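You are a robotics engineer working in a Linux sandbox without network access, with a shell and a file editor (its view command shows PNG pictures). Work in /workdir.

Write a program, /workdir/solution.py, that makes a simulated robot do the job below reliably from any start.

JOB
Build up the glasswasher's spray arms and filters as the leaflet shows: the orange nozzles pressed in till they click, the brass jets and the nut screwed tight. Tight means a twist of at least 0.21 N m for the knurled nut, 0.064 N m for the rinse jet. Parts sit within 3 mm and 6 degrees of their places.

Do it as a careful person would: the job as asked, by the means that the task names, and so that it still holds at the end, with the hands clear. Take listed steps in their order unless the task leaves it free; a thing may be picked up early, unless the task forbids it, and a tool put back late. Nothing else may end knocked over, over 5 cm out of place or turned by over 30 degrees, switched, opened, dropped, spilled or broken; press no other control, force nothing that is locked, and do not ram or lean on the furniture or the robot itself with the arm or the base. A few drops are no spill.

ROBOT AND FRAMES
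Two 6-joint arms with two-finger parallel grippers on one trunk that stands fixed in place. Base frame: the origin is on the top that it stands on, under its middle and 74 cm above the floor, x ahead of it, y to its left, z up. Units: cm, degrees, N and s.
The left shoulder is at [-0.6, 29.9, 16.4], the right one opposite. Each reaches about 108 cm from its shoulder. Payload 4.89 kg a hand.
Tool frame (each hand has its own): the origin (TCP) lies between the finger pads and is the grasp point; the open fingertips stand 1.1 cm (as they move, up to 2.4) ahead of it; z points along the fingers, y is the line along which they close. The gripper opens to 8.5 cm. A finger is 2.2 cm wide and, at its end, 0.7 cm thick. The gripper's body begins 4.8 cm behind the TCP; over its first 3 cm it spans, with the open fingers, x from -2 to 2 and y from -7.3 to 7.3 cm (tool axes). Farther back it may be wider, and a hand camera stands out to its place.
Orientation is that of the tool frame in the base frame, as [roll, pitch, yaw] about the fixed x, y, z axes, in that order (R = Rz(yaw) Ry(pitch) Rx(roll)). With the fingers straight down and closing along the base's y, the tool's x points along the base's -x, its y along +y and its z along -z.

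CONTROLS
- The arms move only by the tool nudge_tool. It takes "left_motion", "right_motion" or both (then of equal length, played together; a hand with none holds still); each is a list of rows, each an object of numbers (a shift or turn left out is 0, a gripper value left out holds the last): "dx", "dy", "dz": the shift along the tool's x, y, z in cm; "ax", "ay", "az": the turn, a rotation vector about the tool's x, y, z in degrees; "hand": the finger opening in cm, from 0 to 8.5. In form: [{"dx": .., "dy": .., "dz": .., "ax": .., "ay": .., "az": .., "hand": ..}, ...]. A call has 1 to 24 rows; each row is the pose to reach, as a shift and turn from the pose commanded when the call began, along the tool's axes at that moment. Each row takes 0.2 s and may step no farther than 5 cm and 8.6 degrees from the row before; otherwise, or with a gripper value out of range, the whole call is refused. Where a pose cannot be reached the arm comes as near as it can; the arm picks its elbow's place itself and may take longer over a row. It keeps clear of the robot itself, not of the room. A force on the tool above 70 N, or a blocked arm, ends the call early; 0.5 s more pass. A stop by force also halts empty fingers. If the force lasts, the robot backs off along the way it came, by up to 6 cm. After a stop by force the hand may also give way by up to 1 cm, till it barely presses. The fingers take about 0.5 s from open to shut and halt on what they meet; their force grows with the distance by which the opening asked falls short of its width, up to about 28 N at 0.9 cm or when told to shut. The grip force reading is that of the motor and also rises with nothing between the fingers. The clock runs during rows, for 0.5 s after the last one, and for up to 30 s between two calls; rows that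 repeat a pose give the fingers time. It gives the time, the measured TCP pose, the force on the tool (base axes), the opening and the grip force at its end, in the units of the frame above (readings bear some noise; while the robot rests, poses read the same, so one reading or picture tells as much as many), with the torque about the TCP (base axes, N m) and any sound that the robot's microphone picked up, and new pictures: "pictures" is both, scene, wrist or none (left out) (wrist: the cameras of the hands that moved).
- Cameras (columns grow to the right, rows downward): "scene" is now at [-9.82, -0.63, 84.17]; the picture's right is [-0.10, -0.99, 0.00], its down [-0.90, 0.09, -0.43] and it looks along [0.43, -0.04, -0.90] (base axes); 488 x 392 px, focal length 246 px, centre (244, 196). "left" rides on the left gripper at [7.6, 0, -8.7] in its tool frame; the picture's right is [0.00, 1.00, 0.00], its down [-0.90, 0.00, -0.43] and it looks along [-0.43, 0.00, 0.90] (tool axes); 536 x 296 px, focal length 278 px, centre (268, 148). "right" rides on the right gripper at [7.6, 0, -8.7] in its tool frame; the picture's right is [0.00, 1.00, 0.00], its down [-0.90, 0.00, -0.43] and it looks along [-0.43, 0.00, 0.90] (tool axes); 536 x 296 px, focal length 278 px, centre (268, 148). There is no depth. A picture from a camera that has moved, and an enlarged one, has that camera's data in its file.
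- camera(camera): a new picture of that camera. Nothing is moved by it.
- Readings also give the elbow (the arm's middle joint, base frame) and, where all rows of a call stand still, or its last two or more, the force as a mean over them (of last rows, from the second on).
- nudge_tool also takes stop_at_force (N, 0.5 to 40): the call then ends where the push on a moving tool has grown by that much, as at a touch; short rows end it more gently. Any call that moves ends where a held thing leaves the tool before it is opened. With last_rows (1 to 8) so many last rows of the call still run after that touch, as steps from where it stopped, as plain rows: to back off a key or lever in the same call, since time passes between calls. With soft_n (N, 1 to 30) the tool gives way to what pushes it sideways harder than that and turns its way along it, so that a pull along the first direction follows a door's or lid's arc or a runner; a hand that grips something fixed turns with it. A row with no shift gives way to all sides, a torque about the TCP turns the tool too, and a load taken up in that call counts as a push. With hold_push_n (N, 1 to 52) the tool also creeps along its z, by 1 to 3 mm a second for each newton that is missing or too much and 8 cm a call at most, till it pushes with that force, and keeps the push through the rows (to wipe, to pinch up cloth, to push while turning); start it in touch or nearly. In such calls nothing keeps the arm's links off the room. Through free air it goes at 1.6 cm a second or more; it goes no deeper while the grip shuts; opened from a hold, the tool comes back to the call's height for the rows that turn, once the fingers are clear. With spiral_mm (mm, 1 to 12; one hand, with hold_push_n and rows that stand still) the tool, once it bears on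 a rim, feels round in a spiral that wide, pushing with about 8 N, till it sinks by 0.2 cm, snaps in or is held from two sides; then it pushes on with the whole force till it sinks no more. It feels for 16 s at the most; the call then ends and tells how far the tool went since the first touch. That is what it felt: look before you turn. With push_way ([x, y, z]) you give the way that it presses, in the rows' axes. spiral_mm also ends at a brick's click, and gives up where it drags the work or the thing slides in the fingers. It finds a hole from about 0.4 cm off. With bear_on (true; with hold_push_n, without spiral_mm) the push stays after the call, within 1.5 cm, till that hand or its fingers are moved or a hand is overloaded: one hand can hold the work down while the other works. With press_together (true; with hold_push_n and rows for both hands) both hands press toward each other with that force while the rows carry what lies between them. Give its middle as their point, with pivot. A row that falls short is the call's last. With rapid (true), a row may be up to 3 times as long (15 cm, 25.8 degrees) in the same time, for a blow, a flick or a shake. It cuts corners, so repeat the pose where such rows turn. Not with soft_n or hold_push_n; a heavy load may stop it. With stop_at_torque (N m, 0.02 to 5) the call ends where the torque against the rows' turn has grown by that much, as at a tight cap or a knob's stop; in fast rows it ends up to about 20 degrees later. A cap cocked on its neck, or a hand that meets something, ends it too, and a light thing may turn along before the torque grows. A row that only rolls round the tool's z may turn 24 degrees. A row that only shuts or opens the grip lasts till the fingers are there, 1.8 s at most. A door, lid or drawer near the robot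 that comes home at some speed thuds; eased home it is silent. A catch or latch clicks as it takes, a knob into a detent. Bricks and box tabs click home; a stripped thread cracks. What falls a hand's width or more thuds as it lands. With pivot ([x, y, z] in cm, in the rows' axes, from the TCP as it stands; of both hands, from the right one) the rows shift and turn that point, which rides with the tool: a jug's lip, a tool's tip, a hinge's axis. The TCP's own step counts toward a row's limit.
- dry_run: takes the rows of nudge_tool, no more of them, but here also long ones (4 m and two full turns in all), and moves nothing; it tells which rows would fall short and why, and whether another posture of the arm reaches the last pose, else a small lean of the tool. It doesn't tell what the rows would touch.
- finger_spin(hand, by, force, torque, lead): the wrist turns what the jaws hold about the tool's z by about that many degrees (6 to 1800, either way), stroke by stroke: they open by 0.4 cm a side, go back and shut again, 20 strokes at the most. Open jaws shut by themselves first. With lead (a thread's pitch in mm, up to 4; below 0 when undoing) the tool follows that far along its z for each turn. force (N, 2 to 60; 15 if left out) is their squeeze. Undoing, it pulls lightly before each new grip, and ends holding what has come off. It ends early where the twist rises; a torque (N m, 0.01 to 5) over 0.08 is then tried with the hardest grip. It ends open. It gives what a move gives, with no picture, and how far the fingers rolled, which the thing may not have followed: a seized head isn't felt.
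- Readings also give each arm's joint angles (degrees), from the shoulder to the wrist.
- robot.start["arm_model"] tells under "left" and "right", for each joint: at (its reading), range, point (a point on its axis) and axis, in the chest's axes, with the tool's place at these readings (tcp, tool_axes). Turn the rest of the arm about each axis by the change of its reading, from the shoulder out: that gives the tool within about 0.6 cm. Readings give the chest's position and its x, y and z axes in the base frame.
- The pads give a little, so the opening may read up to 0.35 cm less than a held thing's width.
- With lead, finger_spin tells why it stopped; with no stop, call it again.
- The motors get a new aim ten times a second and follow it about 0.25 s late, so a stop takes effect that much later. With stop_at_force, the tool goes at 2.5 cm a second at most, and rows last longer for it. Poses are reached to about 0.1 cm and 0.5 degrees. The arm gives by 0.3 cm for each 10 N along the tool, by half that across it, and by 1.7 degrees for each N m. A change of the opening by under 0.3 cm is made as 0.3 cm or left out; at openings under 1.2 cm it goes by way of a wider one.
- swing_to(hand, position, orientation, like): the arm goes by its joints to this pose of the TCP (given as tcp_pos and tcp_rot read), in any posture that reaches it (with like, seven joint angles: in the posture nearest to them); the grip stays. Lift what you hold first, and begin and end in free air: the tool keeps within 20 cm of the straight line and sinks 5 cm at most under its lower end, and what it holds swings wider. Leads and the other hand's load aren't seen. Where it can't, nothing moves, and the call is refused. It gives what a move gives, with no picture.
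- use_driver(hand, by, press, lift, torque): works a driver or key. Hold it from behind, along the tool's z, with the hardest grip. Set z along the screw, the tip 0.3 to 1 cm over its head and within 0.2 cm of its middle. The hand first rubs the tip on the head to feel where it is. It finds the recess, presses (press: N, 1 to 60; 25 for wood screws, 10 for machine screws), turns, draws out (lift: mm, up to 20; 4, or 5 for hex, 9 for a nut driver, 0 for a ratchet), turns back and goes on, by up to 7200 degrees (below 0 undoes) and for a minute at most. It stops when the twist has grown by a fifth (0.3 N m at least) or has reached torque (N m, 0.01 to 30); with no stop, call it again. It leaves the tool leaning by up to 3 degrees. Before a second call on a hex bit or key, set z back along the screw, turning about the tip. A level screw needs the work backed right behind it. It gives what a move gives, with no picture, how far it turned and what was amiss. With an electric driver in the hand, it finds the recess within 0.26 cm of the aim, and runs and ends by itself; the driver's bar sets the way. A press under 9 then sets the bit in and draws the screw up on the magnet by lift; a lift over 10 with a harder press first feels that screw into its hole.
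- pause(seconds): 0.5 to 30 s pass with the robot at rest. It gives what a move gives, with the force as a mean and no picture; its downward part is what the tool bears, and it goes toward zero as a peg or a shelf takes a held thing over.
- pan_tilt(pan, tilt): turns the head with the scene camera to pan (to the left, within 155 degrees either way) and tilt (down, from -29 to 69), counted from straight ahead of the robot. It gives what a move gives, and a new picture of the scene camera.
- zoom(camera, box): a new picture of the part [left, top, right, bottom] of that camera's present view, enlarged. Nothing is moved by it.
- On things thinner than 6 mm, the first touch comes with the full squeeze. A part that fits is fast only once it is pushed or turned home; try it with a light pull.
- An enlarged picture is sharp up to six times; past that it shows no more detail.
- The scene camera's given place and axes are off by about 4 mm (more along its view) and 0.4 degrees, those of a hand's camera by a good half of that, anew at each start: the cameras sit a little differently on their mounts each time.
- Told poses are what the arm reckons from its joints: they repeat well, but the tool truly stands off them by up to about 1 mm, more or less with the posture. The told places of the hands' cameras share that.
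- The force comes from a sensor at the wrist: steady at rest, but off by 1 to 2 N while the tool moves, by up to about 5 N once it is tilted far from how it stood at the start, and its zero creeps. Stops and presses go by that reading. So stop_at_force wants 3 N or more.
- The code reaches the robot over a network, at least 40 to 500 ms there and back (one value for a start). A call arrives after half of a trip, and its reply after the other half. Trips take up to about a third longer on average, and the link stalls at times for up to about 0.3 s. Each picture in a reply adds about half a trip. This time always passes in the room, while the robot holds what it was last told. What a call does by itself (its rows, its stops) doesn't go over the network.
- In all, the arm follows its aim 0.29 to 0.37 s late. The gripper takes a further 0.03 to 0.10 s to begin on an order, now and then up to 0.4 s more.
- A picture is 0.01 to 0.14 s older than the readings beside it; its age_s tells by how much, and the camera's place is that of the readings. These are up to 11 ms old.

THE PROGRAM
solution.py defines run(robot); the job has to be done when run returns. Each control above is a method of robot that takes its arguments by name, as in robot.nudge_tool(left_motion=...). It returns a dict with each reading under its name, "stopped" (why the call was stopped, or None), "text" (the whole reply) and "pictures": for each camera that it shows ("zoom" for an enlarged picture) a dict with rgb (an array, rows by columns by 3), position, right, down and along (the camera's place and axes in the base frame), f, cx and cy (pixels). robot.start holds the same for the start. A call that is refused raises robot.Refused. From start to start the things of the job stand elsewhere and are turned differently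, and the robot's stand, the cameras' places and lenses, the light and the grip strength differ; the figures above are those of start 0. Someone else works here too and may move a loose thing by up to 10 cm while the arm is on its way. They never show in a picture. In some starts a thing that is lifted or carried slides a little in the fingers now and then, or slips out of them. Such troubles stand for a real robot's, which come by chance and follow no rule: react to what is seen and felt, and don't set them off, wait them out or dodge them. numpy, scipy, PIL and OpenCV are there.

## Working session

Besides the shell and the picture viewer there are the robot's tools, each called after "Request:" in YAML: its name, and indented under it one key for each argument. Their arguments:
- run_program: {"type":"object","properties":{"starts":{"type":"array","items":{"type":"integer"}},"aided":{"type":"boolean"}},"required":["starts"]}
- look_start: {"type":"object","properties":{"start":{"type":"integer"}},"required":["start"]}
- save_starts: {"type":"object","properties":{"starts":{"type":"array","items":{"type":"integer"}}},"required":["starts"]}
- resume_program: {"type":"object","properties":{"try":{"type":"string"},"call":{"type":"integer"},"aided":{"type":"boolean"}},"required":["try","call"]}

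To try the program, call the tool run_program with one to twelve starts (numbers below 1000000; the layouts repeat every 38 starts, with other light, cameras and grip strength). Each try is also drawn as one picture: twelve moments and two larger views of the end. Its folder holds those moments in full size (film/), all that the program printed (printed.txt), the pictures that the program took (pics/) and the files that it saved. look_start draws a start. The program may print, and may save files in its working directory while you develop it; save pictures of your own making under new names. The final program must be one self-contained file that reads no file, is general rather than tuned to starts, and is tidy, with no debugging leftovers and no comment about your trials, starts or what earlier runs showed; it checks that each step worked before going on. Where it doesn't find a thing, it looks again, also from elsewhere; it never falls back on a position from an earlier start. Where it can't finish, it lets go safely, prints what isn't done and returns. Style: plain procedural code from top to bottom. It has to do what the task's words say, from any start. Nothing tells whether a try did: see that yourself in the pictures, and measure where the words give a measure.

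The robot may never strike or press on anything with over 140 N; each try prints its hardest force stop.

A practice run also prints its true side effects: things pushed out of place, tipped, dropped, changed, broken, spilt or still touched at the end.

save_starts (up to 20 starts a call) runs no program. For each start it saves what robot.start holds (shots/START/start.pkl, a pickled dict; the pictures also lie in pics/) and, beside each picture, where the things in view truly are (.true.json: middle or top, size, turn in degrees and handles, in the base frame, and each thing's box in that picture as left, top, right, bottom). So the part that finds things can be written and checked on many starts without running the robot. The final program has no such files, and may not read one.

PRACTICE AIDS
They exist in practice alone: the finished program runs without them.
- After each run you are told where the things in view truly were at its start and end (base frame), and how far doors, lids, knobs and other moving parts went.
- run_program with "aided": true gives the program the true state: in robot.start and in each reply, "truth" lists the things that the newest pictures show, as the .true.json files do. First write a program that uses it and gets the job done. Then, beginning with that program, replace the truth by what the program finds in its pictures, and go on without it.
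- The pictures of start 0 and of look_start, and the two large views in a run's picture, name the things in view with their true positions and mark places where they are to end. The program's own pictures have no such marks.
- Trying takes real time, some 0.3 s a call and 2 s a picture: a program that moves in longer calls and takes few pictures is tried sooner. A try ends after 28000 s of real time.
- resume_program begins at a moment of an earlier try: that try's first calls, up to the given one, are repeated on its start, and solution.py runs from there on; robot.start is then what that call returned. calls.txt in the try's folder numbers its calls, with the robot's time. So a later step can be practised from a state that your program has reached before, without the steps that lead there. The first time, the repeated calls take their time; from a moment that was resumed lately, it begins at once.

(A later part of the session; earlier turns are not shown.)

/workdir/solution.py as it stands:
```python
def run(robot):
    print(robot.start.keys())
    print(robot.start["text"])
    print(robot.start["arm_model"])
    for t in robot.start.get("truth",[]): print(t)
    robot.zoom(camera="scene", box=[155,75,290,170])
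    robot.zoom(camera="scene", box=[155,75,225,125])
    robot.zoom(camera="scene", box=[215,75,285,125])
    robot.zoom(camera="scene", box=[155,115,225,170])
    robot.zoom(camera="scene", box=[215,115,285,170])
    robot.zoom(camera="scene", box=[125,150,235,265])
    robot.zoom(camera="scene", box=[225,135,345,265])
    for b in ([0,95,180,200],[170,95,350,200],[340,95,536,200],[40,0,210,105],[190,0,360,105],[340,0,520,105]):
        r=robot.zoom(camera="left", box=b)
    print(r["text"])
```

View /workdir/tmp/a.png

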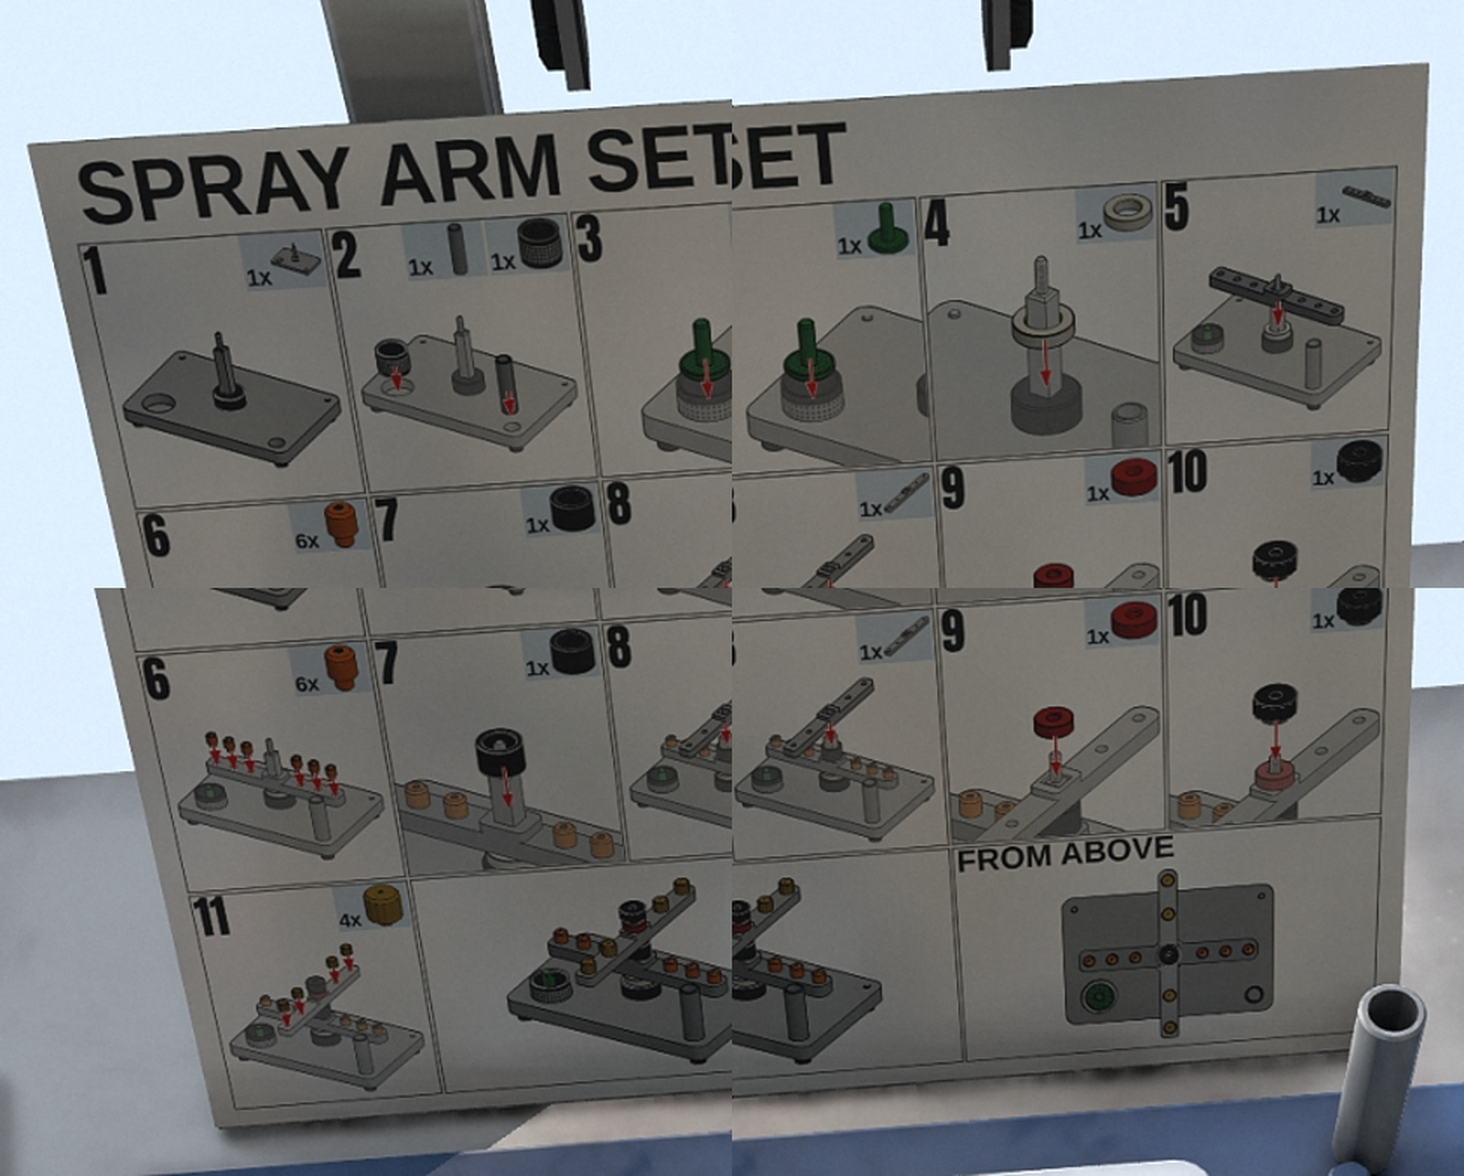

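View /workdir/tmp/b.png

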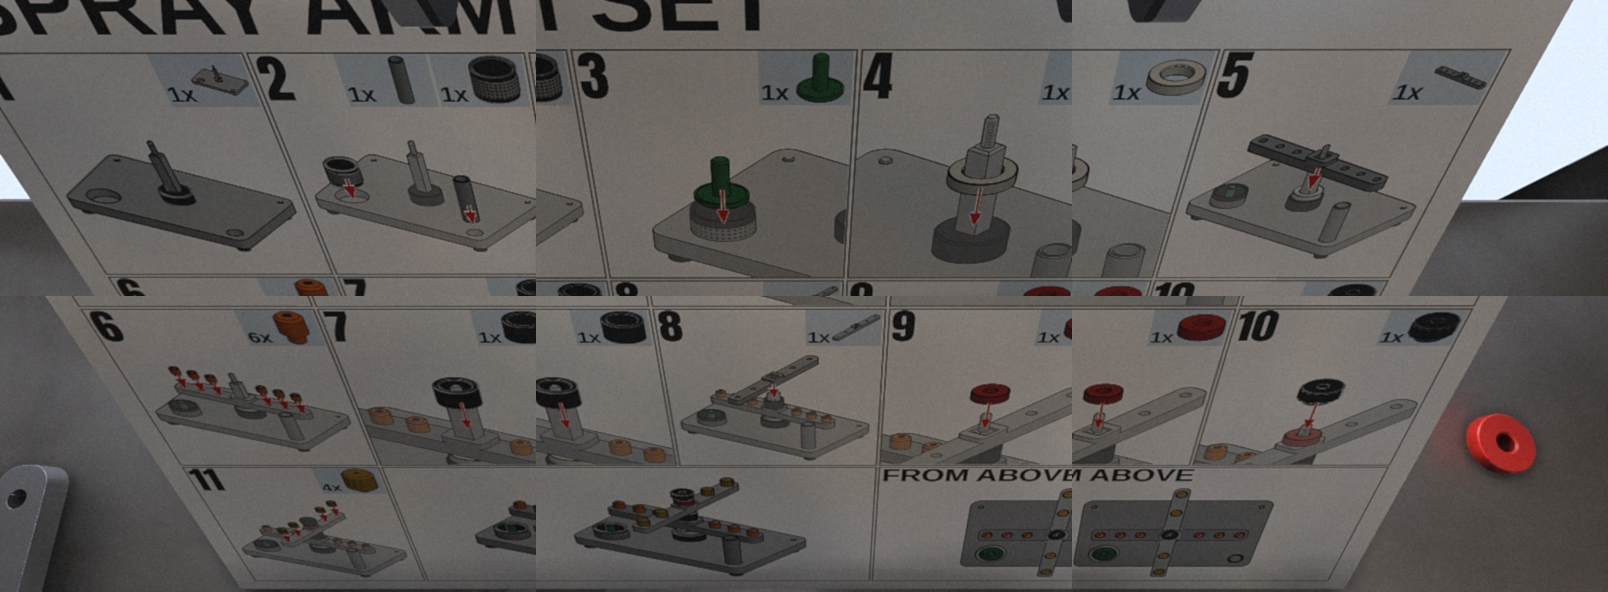

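```bash
cd /workdir; python3 -c "
import json,glob,pickle
import numpy as np
from PIL import Image
for s in range(20):
    T={}
    for f in glob.glob('shots/%d/pics/*.true.json'%s):
        for t in json.load(open(f))['things']: T[(t['name'],tuple(t['centre']))]=t
    st=pickle.load(open('shots/%d/start.pkl'%s,'rb'))
    print('==',s, st['left_tcp_pos'],st['right_tcp_pos'],st['chest position'],st['head pan, tilt'],st['pictures']['scene']['position'],st['pictures']['scene']['f'],st['pictures']['left']['f'])
    for k in sorted(T): t=T[k]; print('   ',t['name'],t['centre'],t['size'],t['yaw'],t['tilt'],t['foot_top_z'])
for k in range(4):
  W=Image.new('RGB',(488*3,392*2))
  for i in range(6):
    s=k*6+i
    if s<20: W.paste(Image.fromarray(pickle.load(open('shots/%d/start.pkl'%s,'rb'))['pictures']['scene']['rgb']),((i%3)*488,(i//3)*392))
  W.save('tmp/s%d.png'%k)
"
```

```text
== 0 [56.11, -0.71, 33.62] [55.07, -49.24, 28.56] [0.02, -0.0, 16.4] [-5.8, 64.2] [-9.82 -0.63 84.17] 245.9 277.5
    bearing ring [27.7, -29.2, 1.7] [4.2, 4.2, 1.0] -12.0 0 [1.2, 2.2]
    blue parts board [30.5, 1.0, 1.4] [72.0, 28.0, 2.8] -90.0 0 [0.0, 2.8]
    knurled nut [16.9, -18.7, 2.2] [3.2, 3.2, 1.9] 53.0 0 [1.2, 3.1]
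    overflow pipe [41.7, -17.8, 5.7] [2.4, 2.3, 9.0] -95.0 0 [1.2, 10.2]
    rinse arm [40.1, 31.5, 2.2] [24.0, 2.4, 2.0] 5.0 0 [1.2, 3.2]
    spacer sleeve [37.0, -37.4, 1.1] [3.3, 3.3, 2.2] -79.0 0 [0.0, 2.2]
    spray arm leaflet [56.4, 1.0, 13.3] [42.0, 19.3, 26.5] -90.0 0 [0.0, 26.5]
    sump plate [30.9, 2.5, 8.9] [28.0, 18.0, 15.4] -90.0 0 [1.2, 16.6]
    thrust washer [53.2, -29.4, 0.5] [2.8, 2.8, 1.0] 111.0 0 [0.0, 1.0]
    wash arm [27.6, 20.1, 2.4] [24.0, 3.0, 2.4] 179.0 0 [1.2, 3.6]
    wash nozzle [19.4, 26.7, 2.0] [1.6, 1.6, 2.3] 1.0 90 [1.2, 2.8]
== 1 [47.07, -5.86, 28.54] [45.36, -48.03, 30.39] [-0.02, -0.01, 16.4] [-12.1, 64.0] [-9.9  -1.32 84.2 ] 207.1 277.5
    blue parts board [30.5, 1.0, 1.4] [72.0, 28.0, 2.8] -90.0 0 [0.0, 2.8]
    filter cup [47.6, -35.5, 1.9] [4.8, 4.8, 3.8] -63.0 0 [0.0, 3.8]
    knurled nut [9.8, -6.0, 1.0] [3.2, 3.2, 1.9] 169.0 0 [0.0, 1.9]
    overflow pipe [39.5, -16.8, 5.7] [2.4, 2.3, 9.0] -90.0 0 [1.2, 10.2]
    rinse arm [30.8, 27.7, 2.2] [24.0, 2.4, 2.0] -169.0 0 [1.2, 3.2]
    spacer sleeve [37.1, -26.1, 2.3] [3.3, 3.3, 2.2] 146.0 0 [1.2, 3.4]
    spray arm leaflet [56.4, 1.0, 13.3] [42.0, 19.3, 26.5] -90.0 0 [0.0, 26.5]
    sump plate [33.3, 1.0, 8.9] [28.0, 18.0, 15.4] -90.0 0 [1.2, 16.6]
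    thrust washer [29.8, -31.8, 1.7] [2.8, 2.8, 1.0] -124.0 0 [1.2, 2.2]
    wash arm [30.5, 21.5, 2.4] [24.0, 3.0, 2.4] 0.0 0 [1.2, 3.6]
== 2 [47.46, -2.15, 27.27] [35.34, -52.98, 28.08] [0.01, 0.03, 16.41] [-4.6, 64.4] [-9.81 -0.5  84.15] 210.5 277.5
    blue parts board [30.5, 1.0, 1.4] [72.0, 28.0, 2.8] -90.0 0 [0.0, 2.8]
    filter cup [49.2, -24.9, 1.9] [4.8, 4.8, 3.8] 166.0 0 [0.0, 3.8]
    fine sieve [33.7, -24.7, 3.3] [4.0, 4.0, 4.2] -117.0 0 [1.2, 5.4]
    knurled nut [16.6, -13.7, 2.2] [3.2, 3.2, 1.9] -15.0 0 [1.2, 3.1]
    overflow pipe [42.7, -17.9, 5.7] [2.4, 2.3, 9.0] -88.0 0 [1.2, 10.2]
    rinse arm [33.7, 29.0, 2.2] [24.0, 2.4, 2.0] -4.0 0 [1.2, 3.2]
    spacer sleeve [45.9, -33.7, 1.7] [3.3, 3.3, 2.2] -96.0 28 [-0.1, 3.5]
    spray arm leaflet [56.4, 1.0, 13.3] [42.0, 19.3, 26.5] -90.0 0 [0.0, 26.5]
    sump plate [33.3, 1.0, 8.9] [28.0, 18.0, 15.4] -90.0 0 [1.2, 16.6]
    thrust washer [43.2, -41.5, 0.5] [2.8, 2.8, 1.0] -90.0 0 [0.0, 1.0]
    wash arm [30.5, 21.5, 2.4] [24.0, 3.0, 2.4] 0.0 0 [1.2, 3.6]
== 3 [56.02, -3.1, 33.17] [45.74, -52.59, 33.83] [0.03, 0.0, 16.4] [-1.1, 61.8] [-9.49 -0.12 84.44] 215.9 277.5
    bearing ring [26.0, -31.6, 1.7] [4.2, 4.2, 1.0] 53.0 0 [1.2, 2.2]
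    blue parts board [30.5, 1.0, 1.4] [72.0, 28.0, 2.8] -90.0 0 [0.0, 2.8]
    filter cup [39.6, -36.8, 2.5] [4.8, 4.8, 3.8] 121.0 20 [-0.4, 5.5]
    fine sieve [39.5, -22.5, 3.3] [4.0, 4.0, 4.2] -90.0 0 [1.2, 5.4]
    overflow pipe [39.5, -16.8, 5.7] [2.4, 2.3, 9.0] -90.0 0 [1.2, 10.2]
    rinse arm [31.3, 31.8, 2.2] [24.0, 2.4, 2.0] 155.0 0 [1.2, 3.2]
    spacer sleeve [49.4, -24.4, 1.1] [3.3, 3.3, 2.2] -36.0 0 [0.0, 2.2]
    spray arm leaflet [56.4, 1.0, 13.3] [42.0, 19.3, 26.5] -90.0 0 [0.0, 26.5]
    sump plate [33.3, 1.0, 8.9] [28.0, 18.0, 15.4] -90.0 0 [1.2, 16.6]
    thrust washer [37.0, -30.0, 1.7] [2.8, 2.8, 1.0] 9.0 0 [1.2, 2.2]
    wash arm [30.5, 21.5, 2.4] [24.0, 3.0, 2.4] 0.0 0 [1.2, 3.6]
== 4 [38.86, -1.05, 36.61] [43.6, -44.91, 34.37] [0.01, -0.02, 16.41] [-10.1, 64.5] [-9.92 -1.09 84.14] 213.1 277.5
    bearing ring [49.7, -38.9, 0.5] [4.2, 4.2, 1.0] -27.0 0 [0.0, 1.0]
    blue parts board [30.5, 1.0, 1.4] [72.0, 28.0, 2.8] -90.0 0 [0.0, 2.8]
    filter cup [33.2, -37.8, 1.9] [4.8, 4.8, 3.8] -32.0 0 [0.0, 3.8]
    fine sieve [36.7, -28.3, 3.3] [4.0, 4.0, 4.2] 38.0 0 [1.2, 5.4]
    overflow pipe [42.5, -17.6, 5.7] [2.4, 2.3, 9.0] -123.0 0 [1.2, 10.2]
    rinse arm [33.9, 26.2, 2.2] [24.0, 2.4, 2.0] 177.0 0 [1.2, 3.2]
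    spacer sleeve [46.8, -30.1, 1.1] [3.3, 3.3, 2.2] 69.0 0 [0.0, 2.2]
    spray arm leaflet [56.0, 1.5, 13.3] [42.0, 19.3, 26.5] -91.0 0 [0.0, 26.5]
    sump plate [33.3, 1.0, 8.9] [28.0, 18.0, 15.4] -90.0 0 [1.2, 16.6]
    wash arm [29.2, 19.7, 2.4] [24.0, 3.0, 2.4] 177.0 0 [1.2, 3.6]
== 5 [54.93, 11.69, 28.44] [58.46, -37.19, 37.22] [0.0, -0.01, 16.4] [-6.8, 64.6] [-9.88 -0.73 84.13] 199.7 277.5
    bearing ring [35.7, -22.4, 1.7] [4.2, 4.2, 1.0] 61.0 0 [1.2, 2.2]
    blue parts board [30.5, 1.0, 1.4] [72.0, 28.0, 2.8] -90.0 0 [0.0, 2.8]
    filter cup [33.4, -37.2, 2.5] [4.8, 4.8, 3.8] 8.0 18 [-0.2, 5.1]
    fine sieve [44.4, -33.5, 3.3] [4.0, 4.0, 4.2] 171.0 0 [1.2, 5.4]
    knurled nut [9.7, -19.1, 1.0] [3.2, 3.2, 1.9] -48.0 0 [0.0, 1.9]
    overflow pipe [39.5, -16.8, 5.7] [2.4, 2.3, 9.0] -90.0 0 [1.2, 10.2]
    rinse arm [29.9, 21.4, 2.2] [24.0, 2.4, 2.0] -9.0 0 [1.2, 3.2]
    spacer sleeve [24.8, -39.6, 1.1] [3.3, 3.3, 2.2] -2.0 0 [0.0, 2.2]
    spray arm leaflet [56.1, 2.7, 13.3] [42.0, 19.3, 26.5] -91.0 0 [0.0, 26.5]
    sump plate [33.3, 1.0, 8.9] [28.0, 18.0, 15.4] -90.0 0 [1.2, 16.6]
    tart [38.4, 43.3, 1.4] [5.2, 5.2, 2.0] 15.0 0 [0.4, 2.4]
    wash arm [39.1, 33.9, 2.4] [24.0, 3.0, 2.4] -179.0 0 [1.2, 3.6]
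== 6 [55.49, 7.8, 37.38] [55.6, -41.19, 33.19] [0.01, -0.01, 16.4] [-1.6, 64.4] [-9.81 -0.18 84.15] 242.3 277.5
    bearing ring [33.5, -21.4, 1.7] [4.2, 4.2, 1.0] 165.0 0 [1.2, 2.2]
    blue parts board [30.5, 6.0, 1.4] [72.0, 28.0, 2.8] -90.0 0 [0.0, 2.8]
    filter cup [46.8, -26.7, 2.5] [4.8, 4.8, 3.8] -115.0 17 [-0.3, 5.2]
    knurled nut [10.2, -17.2, 1.0] [3.2, 3.2, 1.9] -114.0 0 [0.0, 1.9]
    overflow pipe [39.5, -11.8, 5.7] [2.4, 2.3, 9.0] -90.0 0 [1.2, 10.2]
    rinse arm [29.6, 37.7, 2.2] [24.0, 2.4, 2.0] -176.0 0 [1.2, 3.2]
    spacer sleeve [35.8, -35.9, 1.1] [3.3, 3.3, 2.2] 167.0 0 [0.0, 2.2]
    spray arm leaflet [56.4, 6.0, 13.3] [42.0, 19.3, 26.5] -90.0 0 [0.0, 26.5]
    sump plate [33.3, 6.0, 8.9] [28.0, 18.0, 15.4] -90.0 0 [1.2, 16.6]
    thrust washer [37.3, -30.6, 1.3] [2.8, 2.8, 1.0] 37.0 48 [-0.5, 3.1]
    wash arm [30.5, 26.5, 2.4] [24.0, 3.0, 2.4] 0.0 0 [1.2, 3.6]
== 7 [55.7, 6.69, 31.42] [55.33, -46.88, 26.9] [-0.01, 0.01, 16.4] [-4.1, 63.7] [-9.73 -0.46 84.24] 192.3 277.5
    bearing ring [32.5, -24.8, 1.7] [4.2, 4.2, 1.0] 56.0 0 [1.2, 2.2]
    blue parts board [30.5, -4.0, 1.4] [72.0, 28.0, 2.8] -90.0 0 [0.0, 2.8]
    filter cup [34.2, -38.6, 3.1] [4.8, 4.8, 3.8] -175.0 0 [1.2, 5.0]
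    fine sieve [46.9, -33.1, 2.1] [4.0, 4.0, 4.2] -6.0 0 [0.0, 4.2]
    knurled nut [15.3, -21.4, 1.2] [3.2, 3.2, 1.9] 50.0 17 [-0.4, 2.8]
    overflow pipe [39.5, -21.8, 5.7] [2.4, 2.3, 9.0] -90.0 0 [1.2, 10.2]
    rinse arm [30.5, 24.0, 2.2] [24.0, 2.4, 2.0] 0.0 0 [1.2, 3.2]
    spacer sleeve [38.2, -44.8, 1.1] [3.3, 3.3, 2.2] 177.0 0 [0.0, 2.2]
    spray arm leaflet [56.4, -1.4, 13.3] [42.0, 19.3, 26.5] -89.0 0 [0.0, 26.5]
    sump plate [33.3, -4.0, 8.9] [28.0, 18.0, 15.4] -90.0 0 [1.2, 16.6]
    thrust washer [56.7, -40.9, 0.5] [2.8, 2.8, 1.0] -3.0 0 [0.0, 1.0]
    wash arm [30.5, 16.5, 2.4] [24.0, 3.0, 2.4] 0.0 0 [1.2, 3.6]
== 8 [47.33, -2.76, 27.86] [43.87, -52.25, 32.0] [-0.0, -0.01, 16.41] [-7.7, 64.2] [-9.83 -0.83 84.17] 206.0 277.5
    bearing ring [32.3, -18.5, 1.7] [4.2, 4.2, 1.0] -90.0 0 [1.2, 2.2]
    blue parts board [30.5, 1.0, 1.4] [72.0, 28.0, 2.8] -90.0 0 [0.0, 2.8]
    filter cup [49.2, -30.3, 1.9] [4.8, 4.8, 3.8] 58.0 0 [0.0, 3.8]
    overflow pipe [37.4, -16.5, 5.7] [2.4, 2.3, 9.0] -62.0 0 [1.2, 10.2]
    rinse arm [26.8, 31.3, 2.2] [24.0, 2.4, 2.0] -169.0 0 [1.2, 3.2]
    spacer sleeve [33.1, -40.4, 1.1] [3.3, 3.3, 2.2] -147.0 0 [0.0, 2.2]
    spray arm leaflet [56.2, 1.2, 13.3] [42.0, 19.3, 26.5] -91.0 0 [0.0, 26.5]
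    sump plate [33.3, 1.0, 8.9] [28.0, 18.0, 15.4] -90.0 0 [1.2, 16.6]
    thrust washer [41.7, -31.8, 1.7] [2.8, 2.8, 1.0] -179.0 0 [1.2, 2.2]
    wash arm [26.4, 21.1, 2.4] [24.0, 3.0, 2.4] 1.0 0 [1.2, 3.6]
== 9 [46.7, -8.51, 37.29] [42.99, -47.07, 32.88] [-0.01, 0.01, 16.42] [-5.3, 64.3] [-9.82 -0.57 84.16] 245.2 277.5
    blue parts board [30.5, 1.0, 1.4] [72.0, 28.0, 2.8] -90.0 0 [0.0, 2.8]
    filter cup [41.8, -37.4, 1.9] [4.8, 4.8, 3.8] 172.0 0 [0.0, 3.8]
    fine sieve [39.5, -22.5, 3.3] [4.0, 4.0, 4.2] -90.0 0 [1.2, 5.4]
    knurled nut [21.6, -25.4, 2.2] [3.2, 3.2, 1.9] -5.0 2 [1.2, 3.2]
    overflow pipe [42.9, -17.8, 5.7] [2.4, 2.3, 9.0] -88.0 0 [1.2, 10.2]
    rinse arm [30.6, 34.9, 2.2] [24.0, 2.4, 2.0] -179.0 0 [1.2, 3.2]
    spacer sleeve [32.7, -40.4, 1.1] [3.3, 3.3, 2.2] 66.0 0 [0.0, 2.2]
    spray arm leaflet [56.4, 1.0, 13.3] [42.0, 19.3, 26.5] -90.0 0 [0.0, 26.5]
    sump plate [33.3, 1.0, 8.9] [28.0, 18.0, 15.4] -90.0 0 [1.2, 16.6]
    thrust washer [39.6, -28.4, 1.7] [2.8, 2.8, 1.0] 49.0 0 [1.2, 2.2]
    wash arm [27.1, 22.7, 2.4] [24.0, 3.0, 2.4] 179.0 0 [1.2, 3.6]
== 10 [56.1, 1.17, 34.73] [40.81, -52.47, 32.89] [0.0, 0.01, 16.41] [-6.8, 62.4] [-9.6  -0.76 84.38] 204.6 277.5
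    bearing ring [42.5, -44.4, 0.5] [4.2, 4.2, 1.0] -151.0 0 [0.0, 1.0]
    blue parts board [30.5, 1.0, 1.4] [72.0, 28.0, 2.8] -90.0 0 [0.0, 2.8]
    filter cup [33.4, -18.3, 3.1] [4.8, 4.8, 3.8] -33.0 0 [1.2, 5.0]
    knurled nut [11.7, -20.7, 1.0] [3.2, 3.2, 1.9] 35.0 0 [0.0, 1.9]
    overflow pipe [43.4, -16.8, 5.7] [2.4, 2.3, 9.0] 179.0 0 [1.2, 10.2]
    rinse arm [30.5, 29.0, 2.2] [24.0, 2.4, 2.0] 0.0 0 [1.2, 3.2]
    spacer sleeve [35.5, -26.7, 2.3] [3.3, 3.3, 2.2] 86.0 0 [1.2, 3.4]
    spray arm leaflet [56.4, 1.0, 13.3] [42.0, 19.3, 26.5] -88.0 0 [0.0, 26.5]
    sump plate [33.3, 1.0, 8.9] [28.0, 18.0, 15.4] -90.0 0 [1.2, 16.6]
    thrust washer [56.9, -25.4, 0.5] [2.8, 2.8, 1.0] -27.0 0 [0.0, 1.0]
    wash arm [30.5, 21.5, 2.4] [24.0, 3.0, 2.4] 0.0 0 [1.2, 3.6]
== 11 [47.28, -4.32, 28.28] [42.91, -54.13, 33.19] [-0.0, 0.01, 16.39] [-7.0, 65.1] [-9.91 -0.75 84.03] 215.0 277.5
    blue parts board [30.5, 1.0, 1.4] [72.0, 28.0, 2.8] -90.0 0 [0.0, 2.8]
    filter cup [33.4, -39.5, 1.9] [4.8, 4.8, 3.8] 75.0 0 [0.0, 3.8]
    fine sieve [46.6, -32.9, 2.1] [4.0, 4.0, 4.2] -19.0 0 [0.0, 4.2]
    knurled nut [25.0, -28.4, 2.2] [3.2, 3.2, 1.9] -156.0 0 [1.2, 3.1]
    overflow pipe [39.5, -19.5, 5.7] [2.4, 2.3, 9.0] -33.0 0 [1.2, 10.2]
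    rinse arm [30.5, 29.0, 2.2] [24.0, 2.4, 2.0] 0.0 0 [1.2, 3.2]
    spacer sleeve [40.1, -33.8, 2.3] [3.3, 3.3, 2.2] -115.0 0 [1.2, 3.4]
    spray arm leaflet [56.3, 4.1, 13.3] [42.0, 19.3, 26.5] -89.0 0 [0.0, 26.5]
    sump plate [33.3, 1.0, 8.9] [28.0, 18.0, 15.4] -90.0 0 [1.2, 16.6]
    thrust washer [39.7, -27.5, 1.7] [2.8, 2.8, 1.0] -115.0 0 [1.2, 2.2]
    wash arm [30.5, 21.5, 2.4] [24.0, 3.0, 2.4] 0.0 0 [1.2, 3.6]
== 12 [55.93, 4.62, 36.48] [58.43, -50.06, 33.16] [-0.01, 0.0, 16.4] [-7.8, 64.6] [-9.88 -0.84 84.13] 222.4 277.5
    bearing ring [50.3, -37.8, 0.5] [4.2, 4.2, 1.0] -110.0 0 [0.0, 1.0]
    blue parts board [30.5, 1.0, 1.4] [72.0, 28.0, 2.8] -90.0 0 [0.0, 2.8]
    filter cup [30.4, -38.8, 1.9] [4.8, 4.8, 3.8] -80.0 0 [0.0, 3.8]
    fine sieve [31.5, -26.5, 3.3] [4.0, 4.0, 4.2] 41.0 0 [1.2, 5.4]
    knurled nut [16.8, -24.0, 2.2] [3.2, 3.2, 1.9] 173.0 0 [1.2, 3.1]
    overflow pipe [40.2, -19.3, 5.7] [2.4, 2.3, 9.0] -176.0 0 [1.2, 10.2]
    rinse arm [35.5, 32.0, 2.2] [24.0, 2.4, 2.0] -22.0 0 [1.2, 3.2]
    spray arm leaflet [56.0, -0.8, 13.3] [42.0, 19.3, 26.5] -90.0 0 [0.0, 26.5]
    sump plate [33.3, 1.0, 8.9] [28.0, 18.0, 15.4] -90.0 0 [1.2, 16.6]
    thrust washer [50.0, -29.8, 0.5] [2.8, 2.8, 1.0] -51.0 0 [0.0, 1.0]
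    wash arm [30.5, 21.5, 2.4] [24.0, 3.0, 2.4] 0.0 0 [1.2, 3.6]
== 13 [54.77, 12.51, 30.35] [51.25, -36.86, 31.85] [-0.0, 0.01, 16.37] [-7.9, 66.3] [-10.1   -0.82  83.95] 238.4 277.5
    bearing ring [44.9, -24.0, 1.5] [4.2, 4.2, 1.0] -98.0 34 [-0.2, 3.3]
    blue parts board [30.5, 1.0, 1.4] [72.0, 28.0, 2.8] -90.0 0 [0.0, 2.8]
    filter cup [35.7, -22.6, 3.1] [4.8, 4.8, 3.8] 81.0 0 [1.2, 5.0]
    fine sieve [26.7, -39.6, 2.1] [4.0, 4.0, 4.2] 92.0 0 [0.0, 4.2]
    knurled nut [14.2, -11.0, 1.0] [3.2, 3.2, 1.9] 141.0 0 [0.0, 1.9]
    overflow pipe [39.5, -16.8, 5.7] [2.4, 2.3, 9.0] -90.0 0 [1.2, 10.2]
    rinse arm [26.7, 32.9, 2.2] [24.0, 2.4, 2.0] 1.0 0 [1.2, 3.2]
    spacer sleeve [39.8, -36.4, 1.7] [3.3, 3.3, 2.2] 5.0 27 [-0.1, 3.5]
    spray arm leaflet [56.2, 6.9, 13.3] [42.0, 19.3, 26.5] -89.0 0 [0.0, 26.5]
    sump plate [33.3, 1.0, 8.9] [28.0, 18.0, 15.4] -90.0 0 [1.2, 16.6]
    thrust washer [52.5, -32.0, 0.5] [2.8, 2.8, 1.0] 33.0 0 [0.0, 1.0]
    wash arm [30.5, 21.5, 2.4] [24.0, 3.0, 2.4] 0.0 0 [1.2, 3.6]
== 14 [56.06, 1.57, 32.11] [58.68, -51.89, 33.02] [0.0, -0.0, 16.4] [-4.0, 64.7] [-9.86 -0.43 84.11] 227.7 277.5
    bearing ring [29.0, -37.2, 0.5] [4.2, 4.2, 1.0] 93.0 0 [0.0, 1.0]
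    blue parts board [30.5, 6.0, 1.4] [72.0, 28.0, 2.8] -90.0 0 [0.0, 2.8]
    filter cup [32.6, -27.5, 3.1] [4.8, 4.8, 3.8] 42.0 0 [1.2, 5.0]
    fine sieve [34.0, -16.3, 3.3] [4.0, 4.0, 4.2] -85.0 0 [1.2, 5.4]
    knurled nut [15.1, -22.9, 1.2] [3.2, 3.2, 1.9] -163.0 16 [-0.3, 2.6]
    overflow pipe [39.5, -11.8, 5.7] [2.4, 2.3, 9.0] -90.0 0 [1.2, 10.2]
    rinse arm [30.5, 34.0, 2.2] [24.0, 2.4, 2.0] 0.0 0 [1.2, 3.2]
    spacer sleeve [38.0, -34.6, 1.1] [3.3, 3.3, 2.2] 138.0 0 [0.0, 2.2]
    spray arm leaflet [56.0, 3.7, 13.3] [42.0, 19.3, 26.5] -89.0 0 [0.0, 26.5]
    sump plate [33.3, 6.0, 8.9] [28.0, 18.0, 15.4] -90.0 0 [1.2, 16.6]
    thrust washer [47.0, -23.1, 0.5] [2.8, 2.8, 1.0] -160.0 0 [0.0, 1.0]
    wash arm [30.5, 26.5, 2.4] [24.0, 3.0, 2.4] 0.0 0 [1.2, 3.6]
== 15 [38.59, -4.58, 36.74] [45.99, -53.56, 32.34] [0.0, 0.02, 16.4] [-3.4, 62.3] [-9.55 -0.39 84.39] 223.3 277.5
    bearing ring [32.3, -18.5, 1.7] [4.2, 4.2, 1.0] -90.0 0 [1.2, 2.2]
    blue parts board [30.5, 1.0, 1.4] [72.0, 28.0, 2.8] -90.0 0 [0.0, 2.8]
    filter cup [39.0, -25.1, 3.1] [4.8, 4.8, 3.8] 98.0 0 [1.2, 5.0]
    fine sieve [28.8, -38.5, 2.1] [4.0, 4.0, 4.2] -12.0 0 [0.0, 4.2]
    knurled nut [22.1, -25.2, 2.2] [3.2, 3.2, 1.9] -164.0 0 [1.2, 3.1]
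    overflow pipe [39.5, -16.8, 5.7] [2.4, 2.3, 9.0] -90.0 0 [1.2, 10.2]
    rinse arm [31.7, 30.5, 2.2] [24.0, 2.4, 2.0] 21.0 0 [1.2, 3.2]
    spacer sleeve [46.7, -25.5, 1.1] [3.3, 3.3, 2.2] -39.0 0 [0.0, 2.2]
    spray arm leaflet [56.4, 1.0, 13.3] [42.0, 19.3, 26.5] -90.0 0 [0.0, 26.5]
    sump plate [33.3, 1.0, 8.9] [28.0, 18.0, 15.4] -90.0 0 [1.2, 16.6]
    wash arm [30.5, 21.5, 2.4] [24.0, 3.0, 2.4] 0.0 0 [1.2, 3.6]
== 16 [55.8, 5.48, 31.83] [50.14, -43.83, 31.07] [0.0, -0.01, 16.41] [-3.6, 64.7] [-9.86 -0.38 84.12] 225.6 277.5
    bearing ring [46.9, -39.4, 0.5] [4.2, 4.2, 1.0] -43.0 0 [0.0, 1.0]
    blue parts board [30.5, 1.0, 1.4] [72.0, 28.0, 2.8] -90.0 0 [0.0, 2.8]
    filter cup [31.6, -40.0, 1.9] [4.8, 4.8, 3.8] -153.0 0 [0.0, 3.8]
    fine sieve [36.7, -27.9, 3.3] [4.0, 4.0, 4.2] -178.0 0 [1.2, 5.4]
    knurled nut [14.0, -25.8, 1.0] [3.2, 3.2, 1.9] -20.0 0 [0.0, 1.9]
    overflow pipe [39.5, -16.8, 5.7] [2.4, 2.3, 9.0] -90.0 0 [1.2, 10.2]
    rinse arm [26.5, 29.0, 2.2] [24.0, 2.4, 2.0] -2.0 0 [1.2, 3.2]
    spacer sleeve [32.8, -16.9, 2.3] [3.3, 3.3, 2.2] 113.0 0 [1.2, 3.4]
    spray arm leaflet [56.3, 0.2, 13.3] [42.0, 19.3, 26.5] -90.0 0 [0.0, 26.5]
    sump plate [33.3, 1.0, 8.9] [28.0, 18.0, 15.4] -90.0 0 [1.2, 16.6]
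    thrust washer [47.3, -30.9, 0.5] [2.8, 2.8, 1.0] 127.0 0 [0.0, 1.0]
    wash arm [30.5, 21.5, 2.4] [24.0, 3.0, 2.4] 0.0 0 [1.2, 3.6]
== 17 [55.01, 11.08, 31.37] [54.22, -40.27, 34.16] [0.0, 0.01, 16.39] [-2.2, 60.8] [-9.37 -0.25 84.56] 203.3 277.5
    blue parts board [30.5, 6.0, 1.4] [72.0, 28.0, 2.8] -90.0 0 [0.0, 2.8]
    filter cup [44.0, -31.5, 2.6] [4.8, 4.8, 3.8] -130.0 23 [-0.5, 5.7]
    fine sieve [28.4, -12.8, 3.3] [4.0, 4.0, 4.2] 85.0 0 [1.2, 5.4]
    knurled nut [11.1, -21.1, 1.0] [3.2, 3.2, 1.9] 32.0 0 [0.0, 1.9]
    overflow pipe [39.5, -11.8, 5.7] [2.4, 2.3, 9.0] -90.0 0 [1.2, 10.2]
    rinse arm [30.5, 34.0, 2.2] [24.0, 2.4, 2.0] 0.0 0 [1.2, 3.2]
    spacer sleeve [25.9, -31.1, 1.8] [3.3, 3.3, 2.2] -44.0 33 [-0.4, 4.0]
    spray arm leaflet [56.4, 6.0, 13.3] [42.0, 19.3, 26.5] -90.0 0 [0.0, 26.5]
    sump plate [33.3, 6.0, 8.9] [28.0, 18.0, 15.4] -90.0 0 [1.2, 16.6]
    thrust washer [45.4, -23.6, 1.2] [2.8, 2.8, 1.0] -166.0 37 [-0.2, 2.6]
    wash arm [30.5, 26.5, 2.4] [24.0, 3.0, 2.4] 0.0 0 [1.2, 3.6]
== 18 [55.05, 10.64, 33.11] [51.32, -28.19, 27.17] [-0.0, 0.0, 16.39] [-14.6, 61.2] [-9.62 -1.67 84.51] 193.1 277.5
    bearing ring [33.2, -21.6, 1.7] [4.2, 4.2, 1.0] 108.0 0 [1.2, 2.2]
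    blue parts board [30.5, 1.0, 1.4] [72.0, 28.0, 2.8] -90.0 0 [0.0, 2.8]
    fine sieve [24.2, -37.2, 2.6] [4.0, 4.0, 4.2] -44.0 21 [-0.4, 5.6]
    knurled nut [15.3, -24.0, 1.2] [3.2, 3.2, 1.9] -141.0 17 [-0.4, 2.7]
    overflow pipe [39.5, -16.8, 5.7] [2.4, 2.3, 9.0] -90.0 0 [1.2, 10.2]
    rinse arm [40.9, 26.4, 2.2] [24.0, 2.4, 2.0] -178.0 0 [1.2, 3.2]
    spacer sleeve [39.9, -39.7, 1.1] [3.3, 3.3, 2.2] 82.0 0 [0.0, 2.2]
    spray arm leaflet [56.4, 1.0, 13.3] [42.0, 19.3, 26.5] -90.0 0 [0.0, 26.5]
    sump plate [33.3, 1.0, 8.9] [28.0, 18.0, 15.4] -90.0 0 [1.2, 16.6]
    wash arm [30.5, 21.5, 2.4] [24.0, 3.0, 2.4] 0.0 0 [1.2, 3.6]
== 19 [55.89, -4.96, 31.56] [31.06, -77.86, 31.56] [-0.02, 0.0, 16.39] [-5.0, 64.7] [-9.86 -0.54 84.12] 202.1 277.5
    bearing ring [30.8, -28.1, 1.7] [4.2, 4.2, 1.0] -149.0 0 [1.2, 2.2]
    blue parts board [30.5, 1.0, 1.4] [72.0, 28.0, 2.8] -90.0 0 [0.0, 2.8]
    filter cup [47.3, -32.2, 1.9] [4.8, 4.8, 3.8] 143.0 0 [0.0, 3.8]
    fine sieve [46.4, -25.6, 2.7] [4.0, 4.0, 4.2] 2.0 25 [-0.1, 5.4]
    knurled nut [22.9, -34.6, 2.2] [3.2, 3.2, 1.9] 178.0 0 [1.2, 3.1]
    overflow pipe [43.1, -17.4, 5.7] [2.4, 2.3, 9.0] -174.0 0 [1.2, 10.2]
    rinse arm [35.4, 29.7, 2.2] [24.0, 2.4, 2.0] -13.0 0 [1.2, 3.2]
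    socket block leaflet [32.9, -83.5, -7.7] [42.0, 19.3, 26.5] -90.0 0 [-21.0, 5.5]
    spacer sleeve [35.6, -39.0, 1.1] [3.3, 3.3, 2.2] -162.0 0 [0.0, 2.2]
    spray arm leaflet [56.4, 1.0, 13.3] [42.0, 19.3, 26.5] -90.0 0 [0.0, 26.5]
    sump plate [33.3, 1.0, 8.9] [28.0, 18.0, 15.4] -90.0 0 [1.2, 16.6]
    wash arm [30.5, 21.5, 2.4] [24.0, 3.0, 2.4] 0.0 0 [1.2, 3.6]
```

View /workdir/tmp/s0.png

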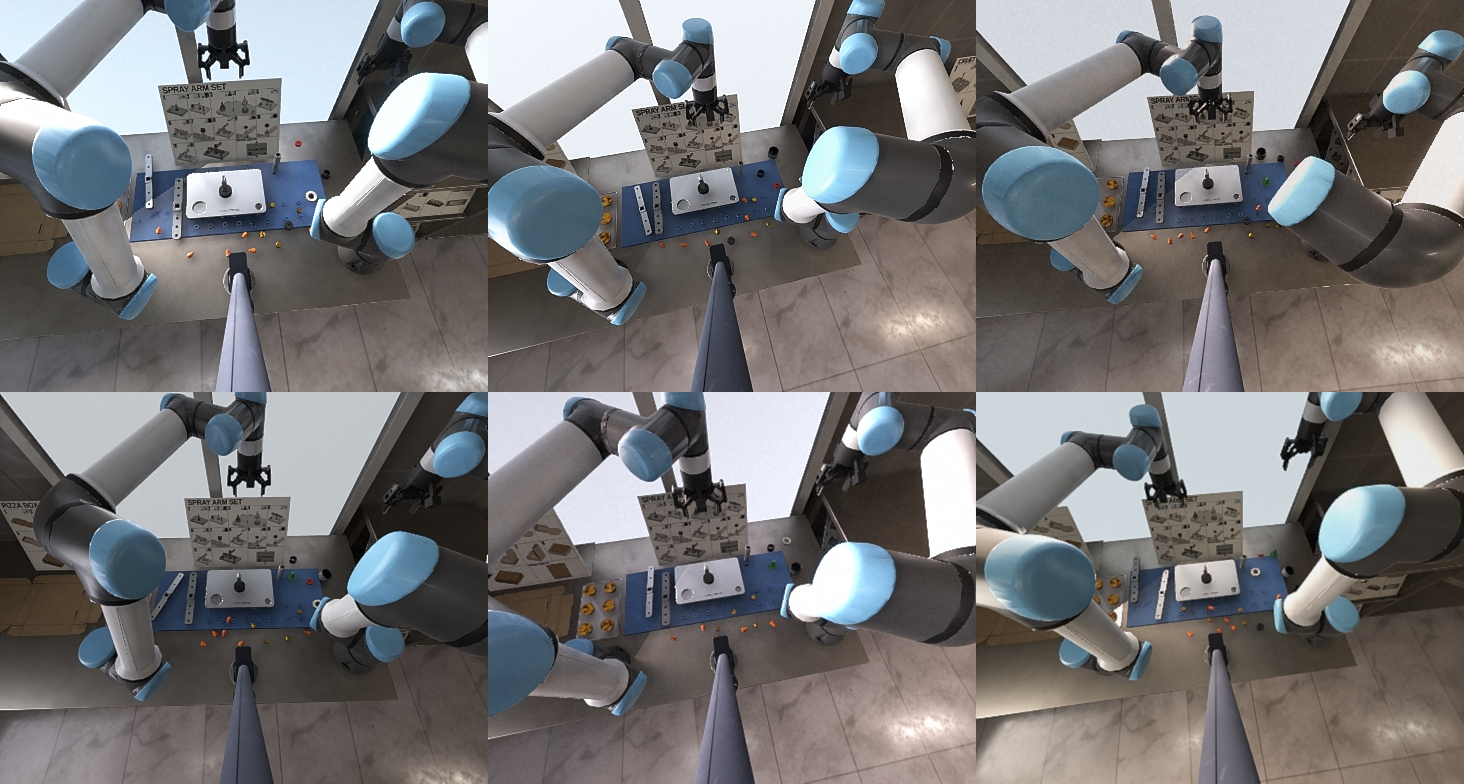

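```bash
cd /workdir
mkdir -p dev; cat > dev/lib0.py <<'E'
import numpy as np, pickle
from scipy.spatial.transform import Rotation as Rot
S={}
def upd(r):
    S['r']=r
    return r
def pose(h):
    r=S['r']
    return np.array(r[h+'_tcp_pos'],float), Rot.from_euler('xyz',r[h+'_tcp_rot'],degrees=True).as_matrix()
def Rdown(yaw=0,tilt=0,roll=0):
    # yaw about z; tilt>0 turns the fingers toward the tool's -x (away from the camera side)
    return Rot.from_euler('z',yaw,degrees=True).as_matrix()@np.diag([-1.,1,-1])@Rot.from_euler('y',-tilt,degrees=True).as_matrix()@Rot.from_euler('x',roll,degrees=True).as_matrix()
def move(robot,h,p,R=None,hand=None,step=4.5,astep=8,**kw):
    p0,R0=pose(h)
    if R is None: R=R0
    p=np.array(p,float)
    while True:
        p0,R0=pose(h)
        d=R0.T@(p-p0); w=Rot.from_matrix(R0.T@R).as_rotvec(degrees=True)
        n=max(1,int(np.ceil(max(np.linalg.norm(d)/step,np.linalg.norm(w)/astep))))
        rows=[]
        for i in range(1,min(n,24)+1):
            a=d*i/n;b=w*i/n
            row=dict(dx=a[0],dy=a[1],dz=a[2],ax=b[0],ay=b[1],az=b[2])
            row={k:float(v) for k,v in row.items()}
            if hand is not None: row['hand']=hand
            rows.append(row)
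        r=upd(robot.nudge_tool(**{h+'_motion':rows},**kw))
        if n<=24 or r['stopped']: break
    p1,R1=pose(h)
    print('move',h,np.round(p,2),'err',np.round(p1-p,2),np.round(Rot.from_matrix(R1@R.T).as_rotvec(degrees=True),2),r['stopped'],r[h+'_joint angles'],'t',r['clock'])
    return r
def zoom_at(robot,h,X,k=3):
    p,R=pose(h)
    c=p+R@np.array([7.6,0,-8.7]); 
    al=R@np.array([-.43,0,.9028]);dn=R@np.array([-.9028,0,-.43]);rt=R@np.array([0,1.,0])
    v=np.array(X)-c
    u=268+277.5*(v@rt)/(v@al); w=148+277.5*(v@dn)/(v@al)
    a,b=268/k,148/k
    u=min(max(u,a),536-a);w=min(max(w,b),296-b)
    return upd(robot.zoom(camera=h,box=[float(u-a),float(w-b),float(u+a),float(w+b)]))
def show_truth(r):
    for t in r.get('truth',[]): print('   T',t['name'],t['centre'],t['size'],t['yaw'],t['tilt'],{k:v for k,v in t.items() if k not in('name','centre','size','yaw','tilt','box','foot_top_z')})
E
cat > dev/t1.py <<'E'
def run(robot):
    upd(robot.start)
    move(robot,'left',[50,0,38],Rdown(0))
    move(robot,'left',[32,25,30],Rdown(0),pictures='wrist')
    show_truth(S['r'])
    print(S['r']['text'])
    move(robot,'right',[40,-28,30],Rdown(0),pictures='wrist')
    show_truth(S['r'])
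    move(robot,'right',[28,-25,25],Rdown(0),pictures='wrist')
    show_truth(S['r'])
    move(robot,'right',[20,-12,20],Rdown(0,-15),pictures='wrist')
    show_truth(S['r'])
    move(robot,'right',[18,-12,10],Rdown(90),pictures='wrist')
    show_truth(S['r'])
    move(robot,'right',[18,-12,25],Rdown(90))
    move(robot,'right',[31,2.5,24],Rdown(90),pictures='both')
    show_truth(S['r'])
E
cat dev/lib0.py dev/t1.py > solution.py
```

```text
(no output)
```

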